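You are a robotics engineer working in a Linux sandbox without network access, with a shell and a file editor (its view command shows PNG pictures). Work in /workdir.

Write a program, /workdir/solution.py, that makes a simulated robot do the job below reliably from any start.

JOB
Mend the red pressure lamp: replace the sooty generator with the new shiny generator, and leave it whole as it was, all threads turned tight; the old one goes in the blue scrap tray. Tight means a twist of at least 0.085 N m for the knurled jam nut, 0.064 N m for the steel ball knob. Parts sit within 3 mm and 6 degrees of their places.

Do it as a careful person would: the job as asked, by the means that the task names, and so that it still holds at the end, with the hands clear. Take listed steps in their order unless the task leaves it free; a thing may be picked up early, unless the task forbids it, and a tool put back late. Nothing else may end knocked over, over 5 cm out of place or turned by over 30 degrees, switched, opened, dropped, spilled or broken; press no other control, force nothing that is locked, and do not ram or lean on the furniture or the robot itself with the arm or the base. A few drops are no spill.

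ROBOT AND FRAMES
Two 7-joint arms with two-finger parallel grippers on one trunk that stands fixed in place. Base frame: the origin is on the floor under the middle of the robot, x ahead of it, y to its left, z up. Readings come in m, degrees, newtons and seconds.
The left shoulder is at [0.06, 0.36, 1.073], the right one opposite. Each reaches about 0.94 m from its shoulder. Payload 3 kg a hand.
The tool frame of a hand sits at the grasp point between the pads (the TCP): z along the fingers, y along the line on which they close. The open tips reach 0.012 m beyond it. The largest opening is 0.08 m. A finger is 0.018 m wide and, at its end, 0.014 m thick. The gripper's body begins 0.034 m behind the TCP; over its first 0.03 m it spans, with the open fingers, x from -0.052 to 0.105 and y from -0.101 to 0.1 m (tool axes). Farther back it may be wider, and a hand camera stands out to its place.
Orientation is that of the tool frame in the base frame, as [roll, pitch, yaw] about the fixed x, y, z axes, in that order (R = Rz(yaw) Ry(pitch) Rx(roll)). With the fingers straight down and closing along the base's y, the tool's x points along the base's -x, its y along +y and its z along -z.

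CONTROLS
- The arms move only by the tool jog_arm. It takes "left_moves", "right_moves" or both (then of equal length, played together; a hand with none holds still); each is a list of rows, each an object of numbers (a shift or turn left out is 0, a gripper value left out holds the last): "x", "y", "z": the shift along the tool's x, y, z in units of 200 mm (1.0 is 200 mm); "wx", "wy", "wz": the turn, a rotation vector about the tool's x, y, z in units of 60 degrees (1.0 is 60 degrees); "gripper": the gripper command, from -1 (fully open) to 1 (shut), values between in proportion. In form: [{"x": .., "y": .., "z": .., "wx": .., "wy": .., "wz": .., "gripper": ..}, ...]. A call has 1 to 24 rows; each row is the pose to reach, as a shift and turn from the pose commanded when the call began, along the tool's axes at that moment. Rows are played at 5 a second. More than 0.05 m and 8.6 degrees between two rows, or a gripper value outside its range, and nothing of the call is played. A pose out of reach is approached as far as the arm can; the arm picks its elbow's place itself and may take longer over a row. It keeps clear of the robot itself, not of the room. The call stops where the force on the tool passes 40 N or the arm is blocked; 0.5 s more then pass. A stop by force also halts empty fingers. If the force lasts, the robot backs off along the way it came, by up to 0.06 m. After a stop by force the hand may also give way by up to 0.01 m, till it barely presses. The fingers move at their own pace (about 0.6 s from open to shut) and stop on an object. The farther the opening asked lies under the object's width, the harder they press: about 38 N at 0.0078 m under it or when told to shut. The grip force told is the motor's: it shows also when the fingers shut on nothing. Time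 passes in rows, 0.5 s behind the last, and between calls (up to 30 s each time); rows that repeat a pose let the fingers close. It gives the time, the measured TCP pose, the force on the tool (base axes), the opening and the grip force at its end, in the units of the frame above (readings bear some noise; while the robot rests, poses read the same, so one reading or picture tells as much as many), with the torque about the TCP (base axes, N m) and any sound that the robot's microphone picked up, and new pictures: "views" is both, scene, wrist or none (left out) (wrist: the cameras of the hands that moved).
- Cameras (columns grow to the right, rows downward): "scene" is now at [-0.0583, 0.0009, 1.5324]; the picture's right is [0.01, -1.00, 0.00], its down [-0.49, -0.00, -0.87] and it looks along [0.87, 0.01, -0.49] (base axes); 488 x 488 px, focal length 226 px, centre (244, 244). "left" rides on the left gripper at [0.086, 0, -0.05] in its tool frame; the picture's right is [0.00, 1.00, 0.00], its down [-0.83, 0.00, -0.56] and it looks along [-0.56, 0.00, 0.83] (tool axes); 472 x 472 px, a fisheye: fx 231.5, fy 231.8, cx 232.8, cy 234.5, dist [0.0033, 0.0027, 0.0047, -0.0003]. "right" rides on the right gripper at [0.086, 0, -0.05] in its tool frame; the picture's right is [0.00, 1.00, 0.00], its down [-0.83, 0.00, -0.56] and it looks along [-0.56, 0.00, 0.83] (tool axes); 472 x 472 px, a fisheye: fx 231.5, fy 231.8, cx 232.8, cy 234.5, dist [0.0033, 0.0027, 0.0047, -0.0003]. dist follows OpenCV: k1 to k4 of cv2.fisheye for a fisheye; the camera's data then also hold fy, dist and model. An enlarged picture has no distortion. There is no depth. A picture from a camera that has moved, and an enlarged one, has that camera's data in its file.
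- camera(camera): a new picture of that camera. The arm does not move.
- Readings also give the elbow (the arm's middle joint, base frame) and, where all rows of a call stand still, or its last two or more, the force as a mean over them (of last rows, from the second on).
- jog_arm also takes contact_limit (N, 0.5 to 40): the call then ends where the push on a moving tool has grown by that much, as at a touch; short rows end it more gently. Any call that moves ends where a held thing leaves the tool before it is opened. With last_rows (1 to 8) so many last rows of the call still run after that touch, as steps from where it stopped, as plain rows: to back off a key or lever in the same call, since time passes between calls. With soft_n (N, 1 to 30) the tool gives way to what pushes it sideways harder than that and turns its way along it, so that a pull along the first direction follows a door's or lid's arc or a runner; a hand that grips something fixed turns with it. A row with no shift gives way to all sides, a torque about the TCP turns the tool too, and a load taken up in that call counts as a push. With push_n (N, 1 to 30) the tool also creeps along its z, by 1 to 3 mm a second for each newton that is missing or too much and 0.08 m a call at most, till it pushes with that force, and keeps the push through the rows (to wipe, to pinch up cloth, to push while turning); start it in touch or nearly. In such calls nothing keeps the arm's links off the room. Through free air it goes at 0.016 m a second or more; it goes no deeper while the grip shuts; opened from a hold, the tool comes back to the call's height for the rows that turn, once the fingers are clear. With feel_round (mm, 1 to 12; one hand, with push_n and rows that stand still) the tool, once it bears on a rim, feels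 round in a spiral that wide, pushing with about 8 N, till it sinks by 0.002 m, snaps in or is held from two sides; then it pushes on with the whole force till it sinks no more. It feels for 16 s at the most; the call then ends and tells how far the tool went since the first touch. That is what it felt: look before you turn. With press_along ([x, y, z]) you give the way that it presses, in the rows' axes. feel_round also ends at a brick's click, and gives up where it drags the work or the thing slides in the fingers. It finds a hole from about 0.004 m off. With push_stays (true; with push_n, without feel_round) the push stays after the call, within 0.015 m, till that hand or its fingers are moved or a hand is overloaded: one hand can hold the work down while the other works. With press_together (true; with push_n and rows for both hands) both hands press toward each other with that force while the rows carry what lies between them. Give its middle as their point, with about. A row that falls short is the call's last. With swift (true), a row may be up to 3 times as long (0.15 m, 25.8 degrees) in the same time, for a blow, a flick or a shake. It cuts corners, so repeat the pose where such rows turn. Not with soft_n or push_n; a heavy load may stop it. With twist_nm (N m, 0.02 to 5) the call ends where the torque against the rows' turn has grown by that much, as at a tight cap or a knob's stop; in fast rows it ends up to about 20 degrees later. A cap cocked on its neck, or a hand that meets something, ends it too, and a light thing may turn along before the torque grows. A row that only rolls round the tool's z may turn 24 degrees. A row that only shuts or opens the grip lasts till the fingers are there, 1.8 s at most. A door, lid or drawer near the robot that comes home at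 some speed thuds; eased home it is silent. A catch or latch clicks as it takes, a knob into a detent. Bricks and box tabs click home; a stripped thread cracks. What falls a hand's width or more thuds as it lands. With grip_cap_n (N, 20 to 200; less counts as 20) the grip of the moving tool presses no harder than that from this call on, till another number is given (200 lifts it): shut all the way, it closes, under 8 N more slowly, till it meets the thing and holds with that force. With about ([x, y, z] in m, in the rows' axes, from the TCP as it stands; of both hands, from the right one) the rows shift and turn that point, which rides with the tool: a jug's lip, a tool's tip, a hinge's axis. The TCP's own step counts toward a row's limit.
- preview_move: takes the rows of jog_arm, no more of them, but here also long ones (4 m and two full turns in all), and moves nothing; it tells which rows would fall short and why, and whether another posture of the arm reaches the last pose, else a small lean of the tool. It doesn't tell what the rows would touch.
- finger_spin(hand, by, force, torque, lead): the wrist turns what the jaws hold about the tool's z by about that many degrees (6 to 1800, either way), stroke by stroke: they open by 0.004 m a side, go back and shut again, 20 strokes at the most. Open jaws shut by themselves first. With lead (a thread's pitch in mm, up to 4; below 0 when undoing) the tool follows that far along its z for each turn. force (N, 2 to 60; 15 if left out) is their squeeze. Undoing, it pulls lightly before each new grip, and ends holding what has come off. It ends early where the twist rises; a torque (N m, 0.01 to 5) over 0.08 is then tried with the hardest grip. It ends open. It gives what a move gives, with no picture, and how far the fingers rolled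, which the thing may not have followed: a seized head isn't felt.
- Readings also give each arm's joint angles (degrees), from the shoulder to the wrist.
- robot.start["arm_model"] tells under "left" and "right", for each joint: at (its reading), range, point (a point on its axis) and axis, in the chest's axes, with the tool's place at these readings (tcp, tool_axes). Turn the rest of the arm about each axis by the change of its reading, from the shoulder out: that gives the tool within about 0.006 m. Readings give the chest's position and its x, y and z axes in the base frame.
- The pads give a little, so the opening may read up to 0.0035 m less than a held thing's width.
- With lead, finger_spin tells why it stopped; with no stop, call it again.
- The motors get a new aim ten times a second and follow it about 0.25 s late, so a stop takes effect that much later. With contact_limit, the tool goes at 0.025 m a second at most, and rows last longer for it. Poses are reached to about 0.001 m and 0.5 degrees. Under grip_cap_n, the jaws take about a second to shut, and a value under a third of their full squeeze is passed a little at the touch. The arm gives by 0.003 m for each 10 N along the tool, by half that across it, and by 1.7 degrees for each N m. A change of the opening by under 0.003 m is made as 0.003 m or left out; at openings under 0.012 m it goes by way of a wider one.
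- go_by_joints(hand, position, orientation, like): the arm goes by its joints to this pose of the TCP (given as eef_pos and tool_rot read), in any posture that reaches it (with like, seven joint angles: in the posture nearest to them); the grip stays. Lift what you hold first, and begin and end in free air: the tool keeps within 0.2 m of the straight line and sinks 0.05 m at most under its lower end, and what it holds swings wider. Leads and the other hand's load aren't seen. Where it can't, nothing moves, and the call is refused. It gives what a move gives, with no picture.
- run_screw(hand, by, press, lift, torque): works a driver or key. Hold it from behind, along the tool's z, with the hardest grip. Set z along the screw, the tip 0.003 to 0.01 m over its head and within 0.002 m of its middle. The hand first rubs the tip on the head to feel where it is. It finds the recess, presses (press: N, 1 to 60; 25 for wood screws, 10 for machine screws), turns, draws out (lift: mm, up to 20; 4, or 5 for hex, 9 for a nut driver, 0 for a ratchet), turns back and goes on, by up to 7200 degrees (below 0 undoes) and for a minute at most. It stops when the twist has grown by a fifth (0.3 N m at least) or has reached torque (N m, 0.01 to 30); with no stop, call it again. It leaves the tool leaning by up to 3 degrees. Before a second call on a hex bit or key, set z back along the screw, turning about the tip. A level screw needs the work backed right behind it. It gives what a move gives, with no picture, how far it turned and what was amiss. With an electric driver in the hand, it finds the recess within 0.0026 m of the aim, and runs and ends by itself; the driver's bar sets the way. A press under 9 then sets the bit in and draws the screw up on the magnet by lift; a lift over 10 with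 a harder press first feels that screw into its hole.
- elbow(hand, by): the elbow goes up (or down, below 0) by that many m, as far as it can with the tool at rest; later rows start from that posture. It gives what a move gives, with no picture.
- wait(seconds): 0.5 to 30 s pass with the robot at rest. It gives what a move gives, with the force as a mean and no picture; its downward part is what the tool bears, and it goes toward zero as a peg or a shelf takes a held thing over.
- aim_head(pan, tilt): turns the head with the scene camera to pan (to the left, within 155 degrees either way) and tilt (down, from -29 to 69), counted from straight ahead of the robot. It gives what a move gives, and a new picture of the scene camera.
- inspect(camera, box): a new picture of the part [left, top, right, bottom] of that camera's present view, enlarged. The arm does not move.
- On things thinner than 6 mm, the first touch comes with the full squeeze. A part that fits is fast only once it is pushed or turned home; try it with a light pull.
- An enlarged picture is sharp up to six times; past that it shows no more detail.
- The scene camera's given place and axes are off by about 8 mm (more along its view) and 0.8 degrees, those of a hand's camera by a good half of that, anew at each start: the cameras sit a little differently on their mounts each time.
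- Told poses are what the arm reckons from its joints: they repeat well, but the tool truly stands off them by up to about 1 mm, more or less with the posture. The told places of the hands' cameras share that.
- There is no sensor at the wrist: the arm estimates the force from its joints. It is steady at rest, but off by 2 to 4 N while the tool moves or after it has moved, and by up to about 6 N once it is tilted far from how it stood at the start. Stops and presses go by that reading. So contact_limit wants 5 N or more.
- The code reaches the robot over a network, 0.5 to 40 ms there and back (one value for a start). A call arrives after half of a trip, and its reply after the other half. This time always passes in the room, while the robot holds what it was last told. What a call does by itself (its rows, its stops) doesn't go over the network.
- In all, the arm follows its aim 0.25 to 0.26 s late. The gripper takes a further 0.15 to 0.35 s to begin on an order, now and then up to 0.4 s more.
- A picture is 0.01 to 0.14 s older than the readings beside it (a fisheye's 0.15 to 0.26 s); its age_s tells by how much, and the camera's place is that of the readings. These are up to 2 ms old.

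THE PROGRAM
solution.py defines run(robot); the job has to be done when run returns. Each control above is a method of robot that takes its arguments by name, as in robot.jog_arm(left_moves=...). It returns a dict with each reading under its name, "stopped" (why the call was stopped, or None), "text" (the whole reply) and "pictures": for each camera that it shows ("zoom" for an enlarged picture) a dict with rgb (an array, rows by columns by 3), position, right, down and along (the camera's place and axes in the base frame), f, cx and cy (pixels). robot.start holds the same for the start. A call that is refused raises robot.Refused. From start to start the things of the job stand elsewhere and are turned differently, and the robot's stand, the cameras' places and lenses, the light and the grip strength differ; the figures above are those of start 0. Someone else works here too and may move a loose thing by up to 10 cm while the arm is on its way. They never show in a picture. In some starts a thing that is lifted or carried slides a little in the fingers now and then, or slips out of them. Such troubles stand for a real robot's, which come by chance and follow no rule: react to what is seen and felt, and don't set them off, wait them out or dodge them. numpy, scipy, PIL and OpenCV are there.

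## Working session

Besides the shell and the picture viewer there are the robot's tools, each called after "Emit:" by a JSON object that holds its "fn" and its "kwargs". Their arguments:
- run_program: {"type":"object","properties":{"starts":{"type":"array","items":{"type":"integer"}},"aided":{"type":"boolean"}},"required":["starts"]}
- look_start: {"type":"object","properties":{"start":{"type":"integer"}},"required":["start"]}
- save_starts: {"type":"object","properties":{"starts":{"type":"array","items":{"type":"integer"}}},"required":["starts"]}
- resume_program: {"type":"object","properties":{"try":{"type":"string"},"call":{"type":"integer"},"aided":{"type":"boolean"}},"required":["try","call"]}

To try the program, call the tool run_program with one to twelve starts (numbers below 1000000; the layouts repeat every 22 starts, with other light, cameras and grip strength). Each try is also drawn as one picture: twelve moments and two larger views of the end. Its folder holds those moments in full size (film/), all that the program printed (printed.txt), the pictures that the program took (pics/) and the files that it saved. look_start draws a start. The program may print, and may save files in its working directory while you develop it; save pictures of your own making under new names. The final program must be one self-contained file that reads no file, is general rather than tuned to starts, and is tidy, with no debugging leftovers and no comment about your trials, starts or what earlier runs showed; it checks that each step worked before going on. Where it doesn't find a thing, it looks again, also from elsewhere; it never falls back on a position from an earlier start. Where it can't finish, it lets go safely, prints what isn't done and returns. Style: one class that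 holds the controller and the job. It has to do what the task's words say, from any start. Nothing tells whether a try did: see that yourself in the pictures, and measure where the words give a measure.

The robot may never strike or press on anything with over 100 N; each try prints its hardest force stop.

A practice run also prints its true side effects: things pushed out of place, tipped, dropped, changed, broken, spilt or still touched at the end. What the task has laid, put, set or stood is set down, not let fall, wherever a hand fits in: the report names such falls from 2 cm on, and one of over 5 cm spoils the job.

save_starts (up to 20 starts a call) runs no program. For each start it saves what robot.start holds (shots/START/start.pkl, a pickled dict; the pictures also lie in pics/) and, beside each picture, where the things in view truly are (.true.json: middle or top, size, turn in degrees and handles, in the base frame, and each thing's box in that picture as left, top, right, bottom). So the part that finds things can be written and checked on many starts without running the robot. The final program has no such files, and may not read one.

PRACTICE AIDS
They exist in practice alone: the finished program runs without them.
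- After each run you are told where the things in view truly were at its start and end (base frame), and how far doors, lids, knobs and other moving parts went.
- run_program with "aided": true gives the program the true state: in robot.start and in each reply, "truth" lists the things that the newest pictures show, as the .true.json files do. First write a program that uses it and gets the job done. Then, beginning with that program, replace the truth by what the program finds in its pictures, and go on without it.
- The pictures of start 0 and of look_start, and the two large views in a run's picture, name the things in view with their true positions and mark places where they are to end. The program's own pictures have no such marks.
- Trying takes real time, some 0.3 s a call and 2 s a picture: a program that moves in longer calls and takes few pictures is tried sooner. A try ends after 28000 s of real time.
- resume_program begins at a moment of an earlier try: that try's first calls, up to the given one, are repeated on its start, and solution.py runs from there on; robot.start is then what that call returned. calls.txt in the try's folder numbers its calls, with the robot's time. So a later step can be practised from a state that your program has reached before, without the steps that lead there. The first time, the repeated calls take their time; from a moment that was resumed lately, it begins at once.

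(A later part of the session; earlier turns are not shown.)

```bash
cd /workdir; sed -n 330,700p dev/final.py
```

```text
    slope = np.linalg.norm(np.gradient(sample(view['image'], across), axis=1), axis=2) * 2
    before, peak, after = slope[:, :-2], slope[:, 1:-1], slope[:, 2:]
    clear = (peak > before) * (peak >= after) * peak ** 2 / (peak ** 2 + .03 ** 2)
    best = (clear * np.sqrt(peak) * np.exp(-.5 * (steps[1:-1] / reach) ** 2)).argmax(1)
    before, peak, after, clear = (values[np.arange(len(best)), best] for values in (before, peak, after, clear))
    return steps[best + 1] + .25 * (before - after) / np.minimum(before - 2 * peak + after, -1e-9), clear


def refine(views, shape, state, guess, spread, reaches):
    """Robust least squares that draws the model's edges onto those of the pictures."""
    free = np.flatnonzero(spread)
    units = np.eye(12)[free] * spread
    for reach in reaches:
        slopes, gaps, weights = [], [], []
        for view in views:
            pixels, normals, weight, _ = drawn(view, shape, np.vstack([state, state + units * 1e-3]))
            gap, clear = nearest_edges(view, pixels[0], normals[0], reach)
            slopes.append(((pixels[1:] - pixels[0]) * normals[0]).sum(2).T * 1e3)
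            gaps.append(gap)
            weights.append(weight[0] * clear)
        slopes, gaps, weights = np.vstack(slopes), np.concatenate(gaps), np.concatenate(weights)
        step, to_guess = np.zeros(len(free)), (guess - state)[free] / spread[free]
        for scale in (reach, reach / 2, reach / 2):
            weighted = slopes.T * .3 * weights / (1 + ((gaps - slopes @ step) / scale) ** 2) ** 2
            step = np.linalg.solve(weighted @ slopes + 4 * np.eye(len(free)), weighted @ gaps + 4 * to_guess)
        state = state + step @ units
    return state


def locate(view, shape, foot, spread, mount, budget=12000, keep=8, by_tint=False):
    """The likeliest fits of a model near foot, best first. spread bounds its place and then its turn.

    budget bounds the number of states tried; by_tint leaves out those whose middle has the wrong colour.
    """
    guess = np.r_[foot, 0, 0, 0, mount]
    spread = np.pad(np.array(spread, float), (0, 12 - len(spread)))
    units = np.eye(12)[np.flatnonzero(spread)] * spread
    pixels, normals, _, shows = drawn(view, shape, np.vstack([guess, guess + units * 1e-3]))
    travel = np.sqrt(((((pixels[1:] - pixels[0]) * normals[0]).sum(2) * 1e3)[:, shows[0]] ** 2).mean(1))
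    pitch = 2.
    while np.prod(2 * np.round(travel / pitch) + 1) > budget:
        pitch *= 1.05
    counts = np.round(travel / pitch).astype(int)
    cells = np.indices(2 * counts + 1).reshape(len(units), -1).T - counts
    states = guess + cells / np.maximum(counts, 1) @ units
    scores, fits, tried = np.full(len(states), -1.), [], np.ones(len(states), bool)
    if by_tint:
        fitting = np.pad(cv2.dilate(tinted(view, shape) * view['free'], np.ones((5, 5))), (0, 1))
        middles = project(view, mount, states[:, :3] + shape['turn'][:, 2] * shape['middle'])
        x, y = np.clip(middles, -1, np.array(fitting.shape[::-1]) - 1).T
        tried = fitting[y, x] > 0
    if tried.any():
        scores[tried] = support(view, shape, states[tried], pitch / 2)
    while len(fits) < keep and scores.max() > -1:
        best = scores.argmax()
        scores[np.abs(cells - cells[best]).max(1) <= 2] = -1
        state = refine([view], shape, states[best], guess, spread, (pitch + 1, 2.5, 2, 1.5, 1.5))
        turn, middle = turned(shape, state), state[:3] + shape['turn'][:, 2] * shape['middle']
        fits.append(SimpleNamespace(foot=middle - turn[:, 2] * shape['middle'], middle=middle, turn=turn,
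                                    support=support(view, shape, state[None])[0]))
    return sorted(fits, key=lambda fit: -fit.support)


def has_tint(view, shape, fit, mount):
    """Whether the picture has the model's colour inside its outline."""
    pixels, _, weights, _ = drawn(view, dict(shape, turn=fit.turn), np.r_[fit.foot, 0, 0, 0, mount][None])
    rim = pixels[weights > .5].astype(np.int32)
    if len(rim) < 5:
        return False
    inside = cv2.fillConvexPoly(np.zeros(view['free'].shape, np.uint8), cv2.convexHull(rim), 1) * view['free'] > 0
    return tinted(view, shape)[inside].sum() > inside.sum() / 2


def colour_mask(view, channel, ratio):
    """Where one colour channel outweighs both others by that ratio."""
    rgb = cv2.GaussianBlur(view['rgb'].astype(np.float32), (0, 0), 1.) + 8
    return ((rgb[..., channel] > ratio * np.delete(rgb, channel, 2).max(2)) * view['free'] > 0).astype(np.uint8)


def red_patches(view, mount):
    """The camera's place and the ways to the largest red patches, each as long as if the patch were the hood."""
    red = cv2.morphologyEx(colour_mask(view, 0, 1.7), cv2.MORPH_CLOSE, np.ones((5, 5)))
    cv2.drawContours(red, cv2.findContours(red, cv2.RETR_EXTERNAL, cv2.CHAIN_APPROX_SIMPLE)[0], -1, 1, cv2.FILLED)
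    inside = cv2.distanceTransform(red, cv2.DIST_L2, 5)
    for _ in range(3):
        _, radius, _, middle = cv2.minMaxLoc(inside)
        if radius > view['f'] / 40:
            cv2.circle(inside, middle, int(radius * 1.5), 0, cv2.FILLED)
            eye, ray = rays(view, mount, np.array(middle))
            yield eye, ray * MODELS['hood']['rings'][0, 0] * view['f'] / radius


def find_hood(views, mount):
    """The foot of the red hood, tried at the red patches of some pictures, or None."""
    fits = [locate(view, MODELS['hood'], eye + way * share - .015 * UP, [.03] * 3, mount, 5000)[0]
            for view in views for eye, way in red_patches(view, mount) for share in (.6, .7, .8, .9, 1.)]
    best = max(fits, key=lambda fit: fit.support, default=None)
    return best.foot if best and best.support > MODELS['hood']['least'] + .1 else None


def find_tray(view, z):
    """The blue tray whose rim is at height z: its middle, its direction and the covered share of its floor."""
    blue, trays = colour_mask(view, 2, 1.25), []
    patches = cv2.morphologyEx(blue, cv2.MORPH_CLOSE, np.ones((25, 25)))
    for contour in cv2.findContours(patches, cv2.RETR_EXTERNAL, cv2.CHAIN_APPROX_SIMPLE)[0]:
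        eye, ways = rays(view, np.zeros(6), contour[:, 0])
        if ways[:, 2].max() < -.2:
            corners = eye + ways * (z - eye[2]) / ways[:, 2:]
            middle, sides, angle = cv2.minAreaRect(corners[:, :2].astype(np.float32))
            inside = cv2.drawContours(np.zeros_like(blue), [contour], -1, 1, cv2.FILLED)
            inside = cv2.distanceTransform(inside, cv2.DIST_L2, 5)
            floor = (inside >= .35 * inside.max()) * view['free'] > 0
            trays.append(SimpleNamespace(misfit=np.abs(np.sort(sides) - TRAY_SIDES).max(), middle=level(middle, z),
                                         yaw=angle + 90 * (sides[1] > sides[0]),
                                         covered=(floor > blue).sum() / max(floor.sum(), 1)))
    best = min(trays, key=lambda tray: tray.misfit, default=None)
    return best if best and best.misfit < .025 else None


class Mender:
    """The controller and the job. A step that goes wrong raises RuntimeError and is then tried again."""

    def __init__(self, robot):
        self.robot, self.now, self.at_rest = robot, robot.start, False
        self.lenses = robot.start.get('pictures')
        self.aims = {hand: (self.heading(hand), 0) for hand in SHOULDERS}
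        self.held = dict.fromkeys(SHOULDERS)
        self.mount = np.zeros(6)
        self.board, self.board_yaw, self.burner_yaw = None, 0., 0.
        self.places, self.tray = {}, None
        # Parts that have slipped from the hand or out of sight since they were last gripped.
        self.lost = set()

    # ------------------------------------------------------------ the arms

    def call(self, control, **arguments):
        reply = getattr(self.robot, control)(**arguments)
        self.at_rest = control in ('wait', 'inspect')
        if 'left_eef_pos' in reply:
            self.now = reply
        return reply

    def tcp(self, hand='left'):
        return np.array(self.now[hand + '_eef_pos'])

    def tool(self, hand='left'):
        return Rotation.from_euler('xyz', self.now[hand + '_tool_rot'], degrees=True).as_matrix()

    def heading(self, hand, near=0.):
        """The hand's yaw, counted so that it lies within half a turn of near."""
        return near + wrap(bearing(self.tool(hand)[:, 1]) - 90 - near)

    def jog(self, rows, hand='left', **limits):
        """Plays rows. Returns False if a contact or twist limit ended them."""
        stop = self.call('jog_arm', **{hand + '_moves': rows}, **limits)['stopped']
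        unasked = stop and 'as much as' not in stop and 'amount asked' not in stop
        if unasked:
            self.call('wait', seconds=1.5)
        self.check_hold(hand)
        if unasked:
            raise RuntimeError(stop)
        return not stop

    def move(self, to, yaw=None, tilt=None, hand='left', step=.04, turn=8., opening=None, **limits):
        """Moves the TCP straight to a point. Returns False if a limit stopped it on the way."""
        last_yaw, last_tilt = self.aims[hand]
        yaw, tilt = last_yaw if yaw is None else yaw, last_tilt if tilt is None else tilt
        while True:
            start, axes, last_yaw = self.tcp(hand), self.tool(hand), self.heading(hand, last_yaw)
            swing = yaw - last_yaw
            tip = rotation_vector(rotations(-swing * UP) @ attitude(yaw, tilt) @ axes.T)
            count = int(max(np.linalg.norm(to - start) / step, np.hypot(swing, np.linalg.norm(tip)) / turn))
            while True:
                count += 1
                shares = np.arange(1, min(count, 24) + 1) / count
                shifts = np.outer(shares, to - start)
                tools = [leaned(hand, start + shift, rotations(share * swing * UP) @ rotations(share * tip) @ axes)
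                         for share, shift in zip(shares, shifts)]
                if all(np.linalg.norm(rotation_vector(a.T @ b)) < 8.5 for a, b in zip([axes] + tools, tools)):
                    break
            rows = [jog_row(axes.T @ shift, rotation_vector(axes.T @ tool)) for shift, tool in zip(shifts, tools)]
            if opening is not None:
                rows[0]['gripper'] = 1 - opening / .04
            try:
                arrived = self.jog(rows, hand, **limits)
            finally:
                last_yaw = self.heading(hand, last_yaw + swing * shares[-1] / 2)
                self.aims[hand] = last_yaw, tilt
            if not arrived or count <= 24:
                self.aims[hand] = yaw, tilt
                if arrived and np.linalg.norm(self.tcp(hand) - to) > .015:
                    raise RuntimeError(f'the {hand} hand falls short of its aim')
                return arrived

    def rise(self, by, hand='left', **options):
        return self.move(self.tcp(hand) + by * UP, hand=hand, **options)

    def grip(self, opening, hand='left', force=200):
        self.jog([{'gripper': 1 - opening / .04}], hand, grip_cap_n=force)

    def travel(self, to, yaw, tilt=0, opening=None):
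        """Takes the empty left hand to a point: up, over everything and down, unless it is nearly there."""
        if apart(self.tcp(), to) > .01 or abs(yaw - self.aims['left'][0]) > 10 or tilt != self.aims['left'][1]:
            height = max(self.top() + .04, self.board[2] + .29, to[2])
            if self.tcp()[2] < height - .005:
                self.move(level(self.tcp(), height))
            self.move(level(to, height), yaw, tilt, opening=opening)
        self.move(to, yaw, tilt, opening=opening)

    def rest_left(self):
        """Takes the left hand aside, and brings its elbow back over the forearm if it has wandered."""
        self.travel(self.on_board(-.14, .13, .36), -60)
        joints = list(self.now['left_joint angles'])
        if abs(joints[2] - 8) > 12:
            joints[0], joints[2] = joints[0] + joints[2] - 8, 8
            with suppress(self.robot.Refused):
                self.call('go_by_joints', hand='left', position=self.now['left_eef_pos'],
                          orientation=self.now['left_tool_rot'], like=joints)

    def rest_right(self):
        """Draws the right hand back along its fingers and takes it aside."""
        if np.linalg.norm(self.tcp('right') - RIGHT_REST) > .02:
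            self.rise(.015, 'right')
            self.move(self.tcp('right') - .1 * self.tool('right')[:, 2], hand='right')
            self.move(level(self.tcp('right'), max(self.tcp('right')[2], self.board[2] + .18)), hand='right')
            self.move(RIGHT_REST, 40, 30, 'right')

    # ------------------------------------------------------------ where things are

    def on_board(self, *place):
        return self.board + rotations(self.board_yaw * UP) @ place

    def lamp_yaw(self):
        return bearing(self.places['gallery'] - self.places['stub'])

    def on_lamp(self, *place):
        return self.places['gallery'] + rotations(self.lamp_yaw() * UP) @ place

    def seat(self, name):
        return self.places[PARTS[name].base] + PARTS[name].seat * UP

    def mouth(self, name):
        """Where a part comes to rest on the lamp before it is screwed or pushed home."""
        return self.seat(name) + PARTS[name].proud * UP

    def parking(self, name):
        if name in DECK_PLACES:
            return self.on_lamp(*DECK_PLACES[name])
        if name in BOARD_PLACES:
            return self.on_board(*BOARD_PLACES[name])
        return self.places['block'] + (.003 if name == 'burner' else 0) * UP

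    def upright(self):
        """The axes of a standing part. All but the burner are round, so they share its yaw."""
        return rotations(self.burner_yaw * UP)

    def is_near(self, name, place, within=.012):
        return np.linalg.norm(self.places[name] - place) < within

    def is_astray(self, name):
        within = max(.012, PARTS[name].radius / 2)
        return not any(self.is_near(name, place(name), within) for place in (self.seat, self.parking))

    def ground(self, point):
        """The point of the board, or of the table round it, that lies under a point."""
        off = np.abs((point - self.board) @ rotations(self.board_yaw * UP))[:2] > BOARD_HALF
        return level(point, self.board[2] - BOARD_THICK * off.any())

    def tubes(self, without=None):
        """Upright tubes (middle of the top, outer and inner radius) that contain all that stands on the board."""
        away = [without] + [held.name for held in self.held.values() if held]
        tubes = [(*self.on_lamp(*tube[:3]), *tube[3:]) for tube in LAMP_BODY]
        tubes += [(*self.on_board(*tube[:3]), *tube[3:]) for tube in FIXTURES]
        tubes += [(*foot + height * UP, radius, -1) for name, foot in self.places.items()
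                  if name in PARTS and name not in away for radius, height in PARTS[name].columns]
        if self.tray and without:
            rim = [(x / 10 * TRAY_SIDES[1], y / 8 * TRAY_SIDES[0], 0) for x in range(-5, 6) for y in range(-4, 5)
                   if abs(x) == 5 or abs(y) == 4]
            tubes += [(*self.tray.middle + rotations(self.tray.yaw * UP) @ point, .003, -1) for point in rim]
        return np.array(tubes)

    def top(self):
        return self.tubes()[:, 2].max()

    def room(self, hand, tcp, tool, opening, without=None):
        """The least gap between the hand in that pose and other things, unknown ones beyond the board included."""
        points, tubes = arm_points(hand, tcp, tool, opening), self.tubes(without)
        x, y, z = ((points - self.board) @ rotations(self.board_yaw * UP)).T
        beyond = np.maximum(np.minimum(.17 - x, .3 - y), np.maximum(z - .28, -BOARD_HALF[0] - x)).min()
        return min(beyond, gap(points[points[:, 2] < tubes[:, 2].max() + .012], tubes), .012)

    # ------------------------------------------------------------ looking

    def look(self, point, size, hand='left'):
        """An enlarged picture that shows about that size round a point."""
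        if not self.at_rest:
            self.call('wait', seconds=.5)
        lens, mount = self.lenses[hand], self.mount * (hand == 'left')
        eye, axes = camera(dict(tcp=self.tcp(hand), tool=self.tool(hand)), mount)
        ray = axes @ (point - eye)
        aside = np.hypot(ray[0], ray[1]) + 1e-9
        half = np.clip(lens['f'] * np.arctan2(size / 2, np.linalg.norm(ray)), 40, 160)
        middle = (lens['cx'], lens['cy']) + lens['f'] * np.arctan2(aside, ray[2]) * ray[:2] / aside
        middle = np.clip(middle, 20 + half, len(lens['rgb']) - 20 - half)
        reply = self.call('inspect', camera=hand, box=[int(edge) for edge in (*(middle - half), *(middle + half))])
        return make_view(reply['pictures']['zoom'], self.tcp(hand), self.now[hand + '_opening'], mount)

    def sight(self, name, foot, spread, hidden=()):
        """Looks for a thing that stands near a point. Returns the picture and the fits, best first.

        What some hidden tubes cover is left out of the picture.
        """
        shape, wide = dict(MODELS[name], turn=self.upright()), spread > .02
        view = self.look(foot + shape['middle'] * UP, shape['size'] + 2 * max(spread - .015, 0))
        ring = np.array([toward(angle) for angle in range(0, 360, 15)])
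        leave_out(view, self.mount, [np.vstack([level(tube, z) + tube[3] * ring for z in (foot[2], tube[2])])
                                     for tube in hidden if tube[2] > foot[2] + .005])
        return view, locate(view, shape, foot, [spread, spread, 0, 0, 0, 40 * (name == 'burner')], self.mount,
                            80000 if wide else 12000, int(8 + 200 * spread), wide)

    def perch(self, view, name):
        """The fit of a part that has come down askew on a rim, told as an upright one that is gripped alike."""
        fit = SimpleNamespace(foot=self.places[name] + .004 * UP, turn=self.upright())
        for spread in ([.018, .018, .008, 10, 10], [.004, .004, .004, 5, 5]):
            fit = locate(view, dict(MODELS[name], turn=fit.turn), fit.foot, spread, self.mount, 60000, 16)[0]
        fit.foot += PARTS[name].grip * (fit.turn[:, 2] - UP)
        fit.support -= PARTS[name].doubt
        return fit

    def accept(self, name, fits, margin):
        """Notes the best of some fits as a thing's place if its support is enough by a margin. Returns whether."""
        fit = max(fits, key=lambda fit: fit.support, default=None)
        if not fit or fit.support <= MODELS[name]['least'] + margin:
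            return False
        shift = fit.foot - self.places[name]
        for moved in ('gallery', 'stub', 'stud') if name == 'gallery' else (name,):
            self.places[moved] = self.places[moved] + shift
        if name == 'burner':
            self.burner_yaw = bearing(fit.turn[:, 0])
        return True

    def find(self, name, spread=.008):
        """Looks for a thing where it should be, and notes its exact place. Returns whether it is there."""
        view, fits = self.sight(name, self.places[name], spread)
        if name in self.lost and name in ('globe', 'hood'):
            fits.append(self.perch(view, name))
        return self.accept(name, fits, .05 * (name in self.lost))

    def search(self, name):
        """Looks for a part all over the board and the lamp's deck. Returns whether it is found."""
        self.lost.add(name)
        areas, found = [(self.on_board(0, y, 0), .13) for y in (-.22, 0, .22)], []
        if PARTS[name].base == 'stub':
            areas.append((self.on_lamp(0, 0, DECK), .045))
        # The globe and the burner stand one round the other; nothing else can be inside another thing.
        tubes = self.tubes(name)[:0 if name in ('globe', 'burner') else None]

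        def plausible(foot, spread):
            view, fits = self.sight(name, foot, spread, tubes)
            return [fit for fit in fits
                    if gap(fit.middle[None], tubes) > 0 and has_tint(view, MODELS[name], fit, self.mount)]

        for middle, spread in areas:
            for guess in plausible(middle, spread)[:3]:
                found += plausible(guess.foot if middle[2] > self.board[2] else self.ground(guess.foot), .008)
        return self.accept(name, found, .1)

    def spot(self, name):
        """Finds a thing: from here if it can be seen, else from other places."""
        if self.find(name):
            return
```

```bash
cd /workdir; sed -n 700,990p dev/final.py
```

```text
            return
        for yaw, tilt, shift in VANTAGES:
            self.travel(level(self.places[name] + shift, max(self.top() + .05, self.board[2] + .3)), yaw, tilt)
            if self.find(name) or name in PARTS and self.search(name):
                return
        raise RuntimeError(f'the {name} is not seen standing anywhere')

    # ------------------------------------------------------------ taking a part

    def grip_point(self, name, yaw):
        return self.places[name] + PARTS[name].grip * UP + PARTS[name].beside * toward(yaw - 90)

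    def clear_yaw(self, name, usual, tilt):
        """The yaw that leaves the left hand most room round a stray part, and is nearest to the usual one."""
        rooms = {}
        for yaw in YAWS:
            tcp, tool = self.grip_point(name, yaw), attitude(yaw, tilt)
            if in_reach('left', tcp, tool):
                rooms[yaw] = self.room('left', tcp, tool, PARTS[name].opening, name)
        if max(rooms.values(), default=0) < MARGIN:
            raise RuntimeError(f'the hand has no room round the {name}')
        return max(rooms, key=lambda yaw: rooms[yaw] - 1e-5 * abs(yaw - usual))

    def take(self, name, usual_yaw, tilt=0):
        """Gets a part into the left hand: follows it if it has been moved, loosens it if it is fitted."""
        if self.held['left']:
            return
        if name in self.lost:
            self.spot(name)
        for _ in range(5):
            foot, yaw = self.places[name], self.clear_yaw(name, usual_yaw, tilt) if self.is_astray(name) else usual_yaw
            self.travel(self.grip_point(name, yaw) + PARTS[name].hover * UP, yaw, tilt, PARTS[name].opening)
            self.spot(name)
            if self.is_near(name, foot, .008):
                self.reach(name, yaw, tilt)
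                loosen = {'knob': self.unscrew_knob, 'burner': self.pull_burner, 'nut': self.unscrew_nut}.get(name)
                return loosen() if loosen and self.is_near(name, self.seat(name)) else self.grasp(name)
        raise RuntimeError(f'the {name} does not stay in one place')

    def reach(self, name, yaw, tilt):
        """Lowers the open fingers round a part."""
        point = self.grip_point(name, yaw)
        self.travel(point + PARTS[name].hover * .7 * UP, yaw, tilt)
        if not self.move(point, contact_limit=7) and not self.move(point, contact_limit=6):
            if self.tcp()[2] > point[2] + .006:
                raise RuntimeError(f'something is in the way of the {name}')
            point = self.tcp() + .001 * UP
        self.move(point)

    def grasp(self, name, hand='left'):
        """Shuts the fingers on a part, and notes its foot and its axes in the tool's frame."""
        self.grip(0, hand, PARTS[name].force)
        if abs(self.now[hand + '_opening'] - PARTS[name].width) > .003:
            raise RuntimeError(f'the {name} is not between the fingers')
        self.held[hand] = SimpleNamespace(name=name, foot=self.tool(hand).T @ (self.places[name] - self.tcp(hand)),
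                                          turn=self.tool(hand).T @ self.upright())
        self.lost.discard(name)

    def check_hold(self, hand):
        """Raises if the hand has lost its part, after noting where that most likely is."""
        held = self.held[hand]
        if held and self.now[hand + '_opening'] < PARTS[held.name].width / 2:
            foot, self.held[hand] = self.held_foot(hand), None
            known = [self.mouth(held.name), self.parking(held.name)]
            self.places[held.name] = next((place for place in known if apart(place, foot) < .015), self.ground(foot))
            self.lost.add(held.name)
            raise RuntimeError(f'the {held.name} slipped out of the fingers')

    # ------------------------------------------------------------ carrying and setting down

    def held_foot(self, hand='left'):
        return self.tcp(hand) + self.tool(hand) @ self.held[hand].foot

    def measure_hold(self):
        """Looks at how the part sits in the fingers, for it may have slid or tipped, and aims to hold it upright."""
        held, yaw = self.held['left'], self.aims['left'][0]
        part, shape, twist = PARTS[held.name], MODELS[held.name], 5 * (held.name == 'burner')
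        view = self.look(self.held_foot() + shape['middle'] * UP, shape['size'])
        shape = dict(shape, turn=self.tool() @ held.turn, yaw=yaw, middle=part.grip)
        same, slid, tipped = (locate(view, shape, self.held_foot() - drop * UP, [.002, .002, span, 0, tip, twist],
                                     self.mount)[0] for drop, span, tip in SLIDES)
        fit = slid if slid.support > same.support + .06 else same
        if tipped.support > max(same.support, slid.support) + part.doubt:
            fit = tipped
        if fit.support > shape['least']:
            held.foot, held.turn = self.tool().T @ (fit.foot - self.tcp()), self.tool().T @ fit.turn
            if fit is tipped:
                self.aims['left'] = yaw, bearing((-held.turn[2, 2], -held.turn[0, 2]))

    def carry(self, foot, yaw=None, tilt=None, **options):
        """Moves the held part's foot straight to a point."""
        yaw, tilt = (last if new is None else new for last, new in zip(self.aims['left'], (yaw, tilt)))
        tool = attitude(yaw, tilt)
        for _ in range(3):
            tcp = foot - tool @ self.held['left'].foot
            tool = leaned('left', tcp, attitude(yaw, tilt))
        return self.move(tcp, yaw, tilt, **options)

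    def lift(self, height):
        """Draws the held part straight up, gently at first, till its foot is at that height."""
        foot = self.held_foot()
        if not self.carry(level(foot, min(foot[2] + .03, height)), step=.005, contact_limit=12):
            raise RuntimeError(f"the {self.held['left'].name} is caught")
        self.carry(level(foot, height), step=.015)
        self.measure_hold()
        if self.held_foot()[2] < height - .003:
            self.carry(level(foot, height))

    def set_down(self, place, entry, landmark=None):
        """Lowers the held part till it rests at place(name). At entry above that, it is lined up by sight."""
        name = self.held['left'].name
        for nudge in NUDGES:
            self.carry(place(name) + entry * UP, contact_limit=8)
            self.measure_hold()
            if landmark:
                self.find(landmark)
            foot = place(name) + nudge
            self.carry(foot + entry * UP, contact_limit=10)
            self.carry(foot + min(.008, entry / 2) * UP, step=.004, contact_limit=6)
            rests = not self.carry(foot - .007 * UP, step=.002, contact_limit=5)
            if rests and self.held_foot()[2] > foot[2] + .0035:
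                self.measure_hold()
            if rests and self.held_foot()[2] < foot[2] + .0035:
                self.places[name] = place(name)
                return
            self.carry(level(self.held_foot(), max(foot[2] + entry, self.held_foot()[2] + .005)), step=.01)
        raise RuntimeError(f'the {name} does not go into its place')

    def put(self, place, yaw, entry, landmark=None):
        """Carries the held part over everything and sets it down."""
        height = self.top() + .02
        self.lift(height)
        self.carry(level(place(self.held['left'].name), height), yaw)
        self.set_down(place, entry, landmark)

    def open_fingers(self, hand='left'):
        held, self.held[hand] = self.held[hand], None
        self.grip(PARTS[held.name].opening, hand)
        return held.name

    def confirm(self, name, place):
        """Backs off from a part that has been let go, and checks that it stands at its place."""
        self.places[name] = place
        self.rise(PARTS[name].hover, step=.015)
        self.spot(name)
        if not self.is_near(name, place, .004):
            raise RuntimeError(f'the {name} does not stand where it was put')

    def release(self):
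        name = self.open_fingers()
        self.confirm(name, self.places[name])

    def park(self, yaw, entry=.025, landmark=None):
        self.put(self.parking, yaw, entry, landmark)
        self.release()

    # ------------------------------------------------------------ threads and the snap

    def spin(self, by, **options):
        """Turns what is between the fingers with the wrist. Returns why it stopped, or ''."""
        yaw, joint = self.aims['left'][0], self.now['left_joint angles'][6]
        reply = self.call('finger_spin', hand='left', by=by, lead=float(np.sign(by) * THREAD_PITCH * 1000), **options)
        self.aims['left'] = self.heading('left', yaw + self.now['left_joint angles'][6] - joint), 0
        return reply['stopped'] or ''

    def is_on_thread(self, name):
        return self.places[name][2] < self.mouth(name)[2] - .002

    def comes_free(self, name):
        """Grips a part that has been unscrewed and tries it with a light pull. Lets go if it is still caught."""
        point = self.tcp()
        self.grasp(name)
        if self.rise(.008, step=.002, contact_limit=6):
            return True
        self.move(point)
        self.open_fingers()
        return False

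    def unscrew_knob(self):
        loose = not self.is_on_thread('knob')
        for _ in range(6):
            if loose or 'come off' in self.spin(-1080):
                self.places['knob'] = level(self.places['knob'], self.tcp()[2] - PARTS['knob'].grip)
                if self.comes_free('knob'):
                    return
            loose = False
        raise RuntimeError('the knob does not come off')

    def nut_yaws(self):
        """The ends of a stroke on the nut, on the side where the wrist never comes straight."""
        first = bearing(self.places['stub'] - SHOULDERS['left']) + 17 - 180
        return first, first + STROKE

    def track_lamp(self):
        """Notes how the lamp has turned about the nut. Returns by how much."""
        before, stub = self.lamp_yaw(), self.places['stub']
        self.find('gallery', .015)
        self.places['stub'] = stub
        return abs(wrap(self.lamp_yaw() - before))

    def unscrew_nut(self):
        """The generator stands in the way of the palm, so the tilted hand turns the nut from the side."""
        nut, (first, last) = PARTS['nut'], self.nut_yaws()
        point, lead = self.tcp() - .001 * UP, THREAD_PITCH * 1.25 * STROKE / 360
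        self.places['stub'] = level(self.places['nut'], self.board[2])
        for strokes in (22 * self.is_on_thread('nut'), 3, 3, 3):
            for _ in range(strokes):
                self.move(point, first, turn=8.3)
                self.grip(0, force=20)
                point[2] = min(point[2] + lead, self.mouth('nut')[2] + nut.grip)
                self.move(point, last, turn=7.3)
                self.grip(nut.opening)
            self.track_lamp()
            self.places['nut'] = self.mouth('nut')
            self.move(self.mouth('nut') + nut.grip * UP)
            if self.comes_free('nut'):
                return
        raise RuntimeError('the nut does not come off')

    def twist(self, angle, within):
        """Turns the nut clockwise while pressing the lamp down. Returns whether it resisted within some angle."""
        path = [(.0035, 0), (.007, 0), (.007, 0)] + [(.007, turn) for turn in np.linspace(0, angle, 9)[1:]]
        down, (yaw, tilt) = self.tool().T @ -UP, self.aims['left']
        rows = [jog_row(depth * down, turn * down) for depth, turn in path + [(.007, angle), (0, angle)]]
        resisted = not self.jog(rows, twist_nm=.25)
        self.aims['left'] = self.heading('left', yaw), tilt
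        return resisted and yaw - self.aims['left'][0] < within

    def twists_tight(self):
        """Twists the nut on. It is tight if it resists and then twice more at once, or if it takes the lamp along."""
        return self.twist(STROKE / 3, STROKE) and self.twist(12, 8) and self.twist(12, 8) or self.track_lamp() > 12

    def screw_nut(self):
        """Runs the nut most of the way down with quick strokes, and the rest with twists that feel for its end."""
        nut, (first, last) = PARTS['nut'], self.nut_yaws()
        point, lead = self.mouth('nut') + (nut.grip - .001) * UP, THREAD_PITCH * 1.25 * STROKE / 360
        self.places['nut'] = self.seat('nut')
        for _ in range(16):
            self.move(point, last, turn=8.3)
            self.grip(0, force=20)
            point -= lead * UP
            self.move(point - .0007 * UP, first, turn=7.3)
            self.grip(nut.opening)
        self.track_lamp()
        for _ in range(14):
            self.move(level(point, self.seat('nut')[2] + nut.grip), last, turn=8.3)
            self.grip(0)
            tight = any(self.twists_tight() for _ in range(3))
            self.grip(nut.opening)
            if tight:
                return
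        raise RuntimeError('the nut does not tighten')

    def pull_burner(self):
        """Pulls the burner out of its snap while the right hand holds the lamp down."""
        self.grasp('burner')
        point = self.on_lamp(-.014, -.037, .130)
        try:
            self.move(point - .08 * toward(40) + .025 * UP, 40, 60, 'right', opening=0)
            self.move(point + .009 * UP, hand='right', contact_limit=7)
            if self.move(point - .008 * UP, hand='right', step=.002, contact_limit=5):
                raise RuntimeError("the right hand does not feel the lamp's deck")
            self.rise(-.003, 'right')
            self.rise(.012, step=.002)
        finally:
            self.rest_right()

    def push_burner(self):
        for force in (26, 28, 30):
            if 'snap' in self.call('jog_arm', left_moves=[{'x': 0}] * 14, push_n=force)['text']:
                return True
        return False

    # ------------------------------------------------------------ the steps of the job

    def survey(self):
        """Finds the lamp, measures the camera's mount on its hood, and finds how the board lies."""
        self.move(RIGHT_REST, 40, 30, 'right')
        for y in (.15, 0, .3):
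            self.move(np.array([.55, y, LOOKOUT]), 0, 15)
            overview = self.look(np.array([.7, y, .9]), .8)
            closer = [self.look(eye + way, .4) for eye, way in red_patches(overview, self.mount)]
            guess = find_hood(closer, self.mount)
            if guess is not None:
                self.move(level(guess, LOOKOUT))
                hood = find_hood([self.look(guess, .25)], self.mount)
                if hood is not None and np.linalg.norm(hood - guess) < .025:
                    break
        else:
            raise RuntimeError('the red lamp is nowhere to be seen')
        self.board = self.calibrate(hood) - PARTS['hood'].seat * UP
```

```bash
cd /workdir; sed -n 990,1260p dev/final.py
```

```text
        self.board = self.calibrate(hood) - PARTS['hood'].seat * UP
        board = locate(overview, MODELS['board'], self.board, [.015, .015, 0, 0, 0, 45], self.mount)[0]
        if board.support < MODELS['board']['least']:
            raise RuntimeError('the repair board is not under the lamp')
        self.board_yaw = self.burner_yaw = bearing(board.turn[:, 0])
        self.places = dict(gallery=self.board, stud=self.board, stub=self.on_board(-STUB_RADIUS, 0, 0),
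                           block=self.on_board(*BLOCK))
        self.places.update({name: self.seat(name) for name in PARTS})
        self.places['new generator'] = self.parking('new generator')
        self.tray = find_tray(overview, self.board[2] + TRAY_RIM)

    def calibrate(self, hood):
        """Finds the mount with which pictures from all round agree on the hood's place, and returns that place."""
        shape, views, feet = MODELS['hood'], [], []
        for yaw, tilt, place in CALIBRATION_POSES:
            self.move(hood + place, yaw, tilt)
            view = self.look(hood + shape['middle'] * UP, shape['size'])
            fit = locate(view, shape, hood, [.02] * 3, self.mount)[0]
            if fit.support > shape['least']:
                views.append(view)
                feet.append(fit.foot)
                hood = np.mean(feet, axis=0)
        if len(views) < 5:
            raise RuntimeError('the hood is not seen from enough sides')
        equations = np.vstack([np.hstack([np.eye(3), -view['tool']]) for view in views])
        hood, shift = np.linalg.lstsq(equations, np.concatenate(feet), rcond=None)[0].reshape(2, 3)
        state = np.r_[hood, 0, 0, 0, self.mount[:3] + shift, self.mount[3:]]
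        state = refine(views, shape, state, state, np.repeat([.01, 0, .01, 1], 3), (6, 4, 3, 2, 1.5, 1.5))
        self.mount = state[6:]
        return state[:3]

    def remove_knob(self):
        self.take('knob', 0)
        self.park(self.board_yaw - 75)

    def remove_hood(self):
        self.take('hood', self.board_yaw - 45)
        self.park(self.board_yaw - 70)

    def measure_lamp_yaw(self):
        """The burner shows how the lamp is turned, and so where the parts under it are."""
        self.travel(self.seat('burner') + .18 * UP, self.board_yaw)
        self.spot('burner')
        self.places['stub'] = self.places['gallery'] - STUB_RADIUS * toward(self.burner_yaw)
        self.places.update({name: self.seat(name) for name in ('cup', 'nut', 'old generator')})

    def remove_globe(self):
        self.take('globe', self.lamp_yaw() - 140, -45)
        self.park(self.board_yaw - 150, .04, 'block')

    def lead_burner(self, place, yaw):
        """Takes the burner between the socket and the block, low and round the generator."""
        height = self.board[2] + .141
        self.lift(height)
        turned = self.aims['left'][0] + wrap(yaw - bearing((self.tool() @ self.held['left'].turn)[:, 0]))
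        self.carry(self.on_lamp(.03, .03, .141), turned, step=.02)
        self.carry(level(place('burner'), height), step=.02)
        self.burner_yaw = yaw

    def remove_burner(self):
        self.take('burner', self.burner_yaw)
        self.lead_burner(self.parking, self.board_yaw)
        self.set_down(self.parking, .05, 'block')
        self.release()

    def remove_cup(self):
        if not self.held['left']:
            self.travel(self.seat('cup') + .09 * UP, self.lamp_yaw())
            self.spot('gallery')
            if apart(self.places['cup'], self.seat('cup')) < .01:
                self.places['cup'] = self.seat('cup')
        self.take('cup', self.lamp_yaw())
        self.park(self.lamp_yaw() + 25)

    def remove_nut(self):
        self.take('nut', self.nut_yaws()[0], -45)
        self.park(self.lamp_yaw() - 120)

    def draw_generator(self, name):
        """The right hand draws the generator out of the lamp from the side."""
        if name in self.lost:
            self.rest_right()
            self.spot(name)
        else:
            self.places[name] = self.seat(name)
        self.rest_left()
        point = self.grip_point(name, 50)
        self.move(point - .07 * toward(50) + .028 * UP, 50, 60, 'right', opening=.03)
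        self.move(point - .03 * toward(50) + .003 * UP, 50, 70, 'right')
        self.move(point, hand='right')
        self.grasp(name, 'right')
        self.rise(.04, 'right', step=.005)
        self.move(point - .13 * toward(60) + .05 * UP, hand='right')

    def lies_in_tray(self, name):
        """Whether a part that was lost over the tray is seen in it."""
        self.rest_left()
        tray = self.look_for_tray()
        return apart(self.places[name], tray.middle) < TRAY_SIDES[1] / 2 and tray.covered > COVERED

    def scrap_generator(self):
        name = 'old generator'
        if name not in self.lost or not self.lies_in_tray(name):
            if not self.held['right']:
                self.draw_generator(name)
            self.lay_in_tray(name)
        del self.places[name]
        self.rest_right()

    def look_for_tray(self):
        for place in ((-.06, -.19, .24), (0, -.25, .3), (-.03, -.12, .3)):
            self.move(level(self.tcp('right'), max(self.tcp('right')[2], self.board[2] + .2)), hand='right')
            self.move(self.on_board(*place), 40, 0, 'right')
            tray = self.see_tray(level(self.tcp('right'), self.board[2]), .45)
            if tray:
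                return tray
        raise RuntimeError('the blue tray is nowhere to be seen')

    def see_tray(self, point, size=.25):
        return find_tray(self.look(point, size, 'right'), self.board[2] + TRAY_RIM)

    def tray_pose(self, tray):
        """TCP and yaw at which the right hand has most room to lay the generator along the tray's middle."""
        yaws = [30 + wrap(2 * (tray.yaw - 30)) / 2 + turn for turn in (0, 15, -15, 30, -30, -180, -165, -195)]
        poses = [(tray.middle + along * toward(yaw), yaw, 2e-5 * abs(yaw - yaws[0]) + .1 * abs(along - .016))
                 for yaw in yaws if yaw > -150 for along in (.016, .008, .024)]
        return max(poses, key=lambda pose: self.room('right', pose[0], attitude(pose[1], -12), .02) - pose[2])[:2]

    def lay_in_tray(self, name):
        """Lays the generator from the right hand in the tray, and checks that it is seen there."""
        tray = self.look_for_tray()
        for _ in range(4):
            point, yaw = self.tray_pose(tray)
            self.move(point + .15 * UP, yaw, -12, 'right')
            self.move(point + .06 * UP, hand='right')
            expected, tray = tray, self.see_tray(tray.middle) or self.look_for_tray()
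            if apart(tray.middle, expected.middle) < .015 and apart(self.tcp('right'), point) < .01:
                break
            self.rise(.09, 'right')
        else:
            raise RuntimeError('the tray does not stay in one place')
        point += tray.middle - expected.middle
        self.move(point + .02 * UP, hand='right', contact_limit=8)
        if not any(not self.move(point - .012 * UP, hand='right', step=.002, contact_limit=5)
                   and self.tcp('right')[2] < point[2] + .01 for _ in range(2)):
            raise RuntimeError("the generator does not reach the tray's floor")
        self.rise(.0015, 'right')
        self.held['right'] = None
        self.grip(.018, 'right')
        self.rise(.13, 'right', step=.02)
        self.tray = self.see_tray(tray.middle)
        if not self.tray or self.tray.covered < COVERED:
            self.places[name] = self.ground(point)
            self.lost.add(name)
            raise RuntimeError(f'the {name} is not seen in the tray')

    def fit_generator(self):
        self.take('new generator', 60)
        self.put(self.seat, 60 + self.lamp_yaw() - self.board_yaw, .033, 'stub')
        self.release()

    def fit_nut(self):
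        self.take('nut', self.lamp_yaw() - 120, -45)
        self.put(self.mouth, self.nut_yaws()[1], .087, 'gallery')
        self.open_fingers()
        cup_parked = not self.is_astray('cup')
        self.screw_nut()
        self.confirm('nut', self.seat('nut'))
        self.places['stub'] = level(self.places['nut'], self.board[2])
        self.track_lamp()
        if cup_parked:
            self.places['cup'] = self.parking('cup')
        self.rest_left()

    def fit_cup(self):
        self.take('cup', self.lamp_yaw() + 25)
        self.put(self.seat, self.lamp_yaw(), .063, 'gallery')
        self.release()

    def fit_burner(self):
        self.take('burner', self.burner_yaw)
        self.lead_burner(self.mouth, self.lamp_yaw())
        self.set_down(self.mouth, .026, 'gallery')
        snapped = self.push_burner()
        self.open_fingers()
        self.jog([jog_row(-.04 * UP, np.zeros(3))])
        self.move(self.seat('burner') + .15 * UP)
        self.confirm('burner', self.seat('burner'))
        if not snapped:
            raise RuntimeError('the burner does not snap home')
        self.places['stud'] = level(self.places['burner'], self.board[2])

    def fit_globe(self):
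        self.take('globe', self.board_yaw - 150, -45)
        self.put(self.seat, self.lamp_yaw() - 140, .04, 'gallery')
        self.release()

    def fit_hood(self):
        self.take('hood', self.board_yaw - 70)
        self.put(self.seat, self.lamp_yaw() - 45, .03)
        self.release()
        self.rest_left()

    def fit_knob(self):
        self.take('knob', self.board_yaw - 75)
        self.put(self.mouth, 0, .014, 'stud')
        self.held['left'] = None
        if not any('twist' in self.spin(1080, torque=.1) for _ in range(5)):
            raise RuntimeError('the knob does not tighten')
        self.confirm('knob', self.seat('knob'))
        self.rest_left()

    # ------------------------------------------------------------ the job

    def recover(self):
        """Opens fingers that are shut on anything but their part, and takes an empty right hand aside."""
        for hand, held in self.held.items():
            if not held and self.now[hand + '_gripper_force'] > 5:
                self.grip(min(self.now[hand + '_opening'] + .011, .08), hand)
        if self.board is not None and not self.held['right']:
            self.rest_right()

    def let_go(self):
        """Sets down whatever is held, at its parking place or else on what lies beneath, and clears the hands."""
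        with suppress(RuntimeError, self.robot.Refused):
            if self.held['left']:
                self.park(self.aims['left'][0])
        for hand in SHOULDERS:
            with suppress(RuntimeError, self.robot.Refused):
                if self.held[hand]:
                    self.move(level(self.tcp(hand), self.board[2]), hand=hand, contact_limit=6)
                    self.open_fingers(hand)
        with suppress(RuntimeError, self.robot.Refused):
            self.recover()
            if self.places:
                self.rest_left()

    def attempt(self, what, step):
        for again in range(4):
            try:
                if again:
                    self.recover()
                step()
                return True
            except (RuntimeError, self.robot.Refused) as trouble:
                print(f'Trying to {what}: {trouble}')
        return False

    def run(self):
        steps = [('find the lamp', self.survey), ('take off the knob', self.remove_knob),
                 ('take off the hood', self.remove_hood), ('see how the lamp is turned', self.measure_lamp_yaw),
                 ('take off the globe', self.remove_globe), ('pull the burner', self.remove_burner),
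                 ('take off the cup', self.remove_cup), ('unscrew the jam nut', self.remove_nut),
                 ('scrap the sooty generator', self.scrap_generator), ('fit the new generator', self.fit_generator),
                 ('tighten the jam nut', self.fit_nut), ('fit the cup', self.fit_cup),
                 ('fit the burner', self.fit_burner), ('fit the globe', self.fit_globe),
                 ('fit the hood', self.fit_hood), ('tighten the knob', self.fit_knob)]
        while steps and self.attempt(*steps[0]):
            del steps[0]
        if steps:
            self.let_go()
        print('Not done: ' + ', '.join(what for what, _ in steps) if steps else 'The lamp is mended.')


def run(robot):
    Mender(robot).run()
```

```bash
cd /workdir; cp dev/final.py dev/final_v7.py; cp dev/final.py solution.py; python3 -c "import solution; print('ok')"; python3 -m pyflakes solution.py 2>/dev/null; grep -n "open(\|pickle\|truth\|environ" solution.py
```

```text
ok
```

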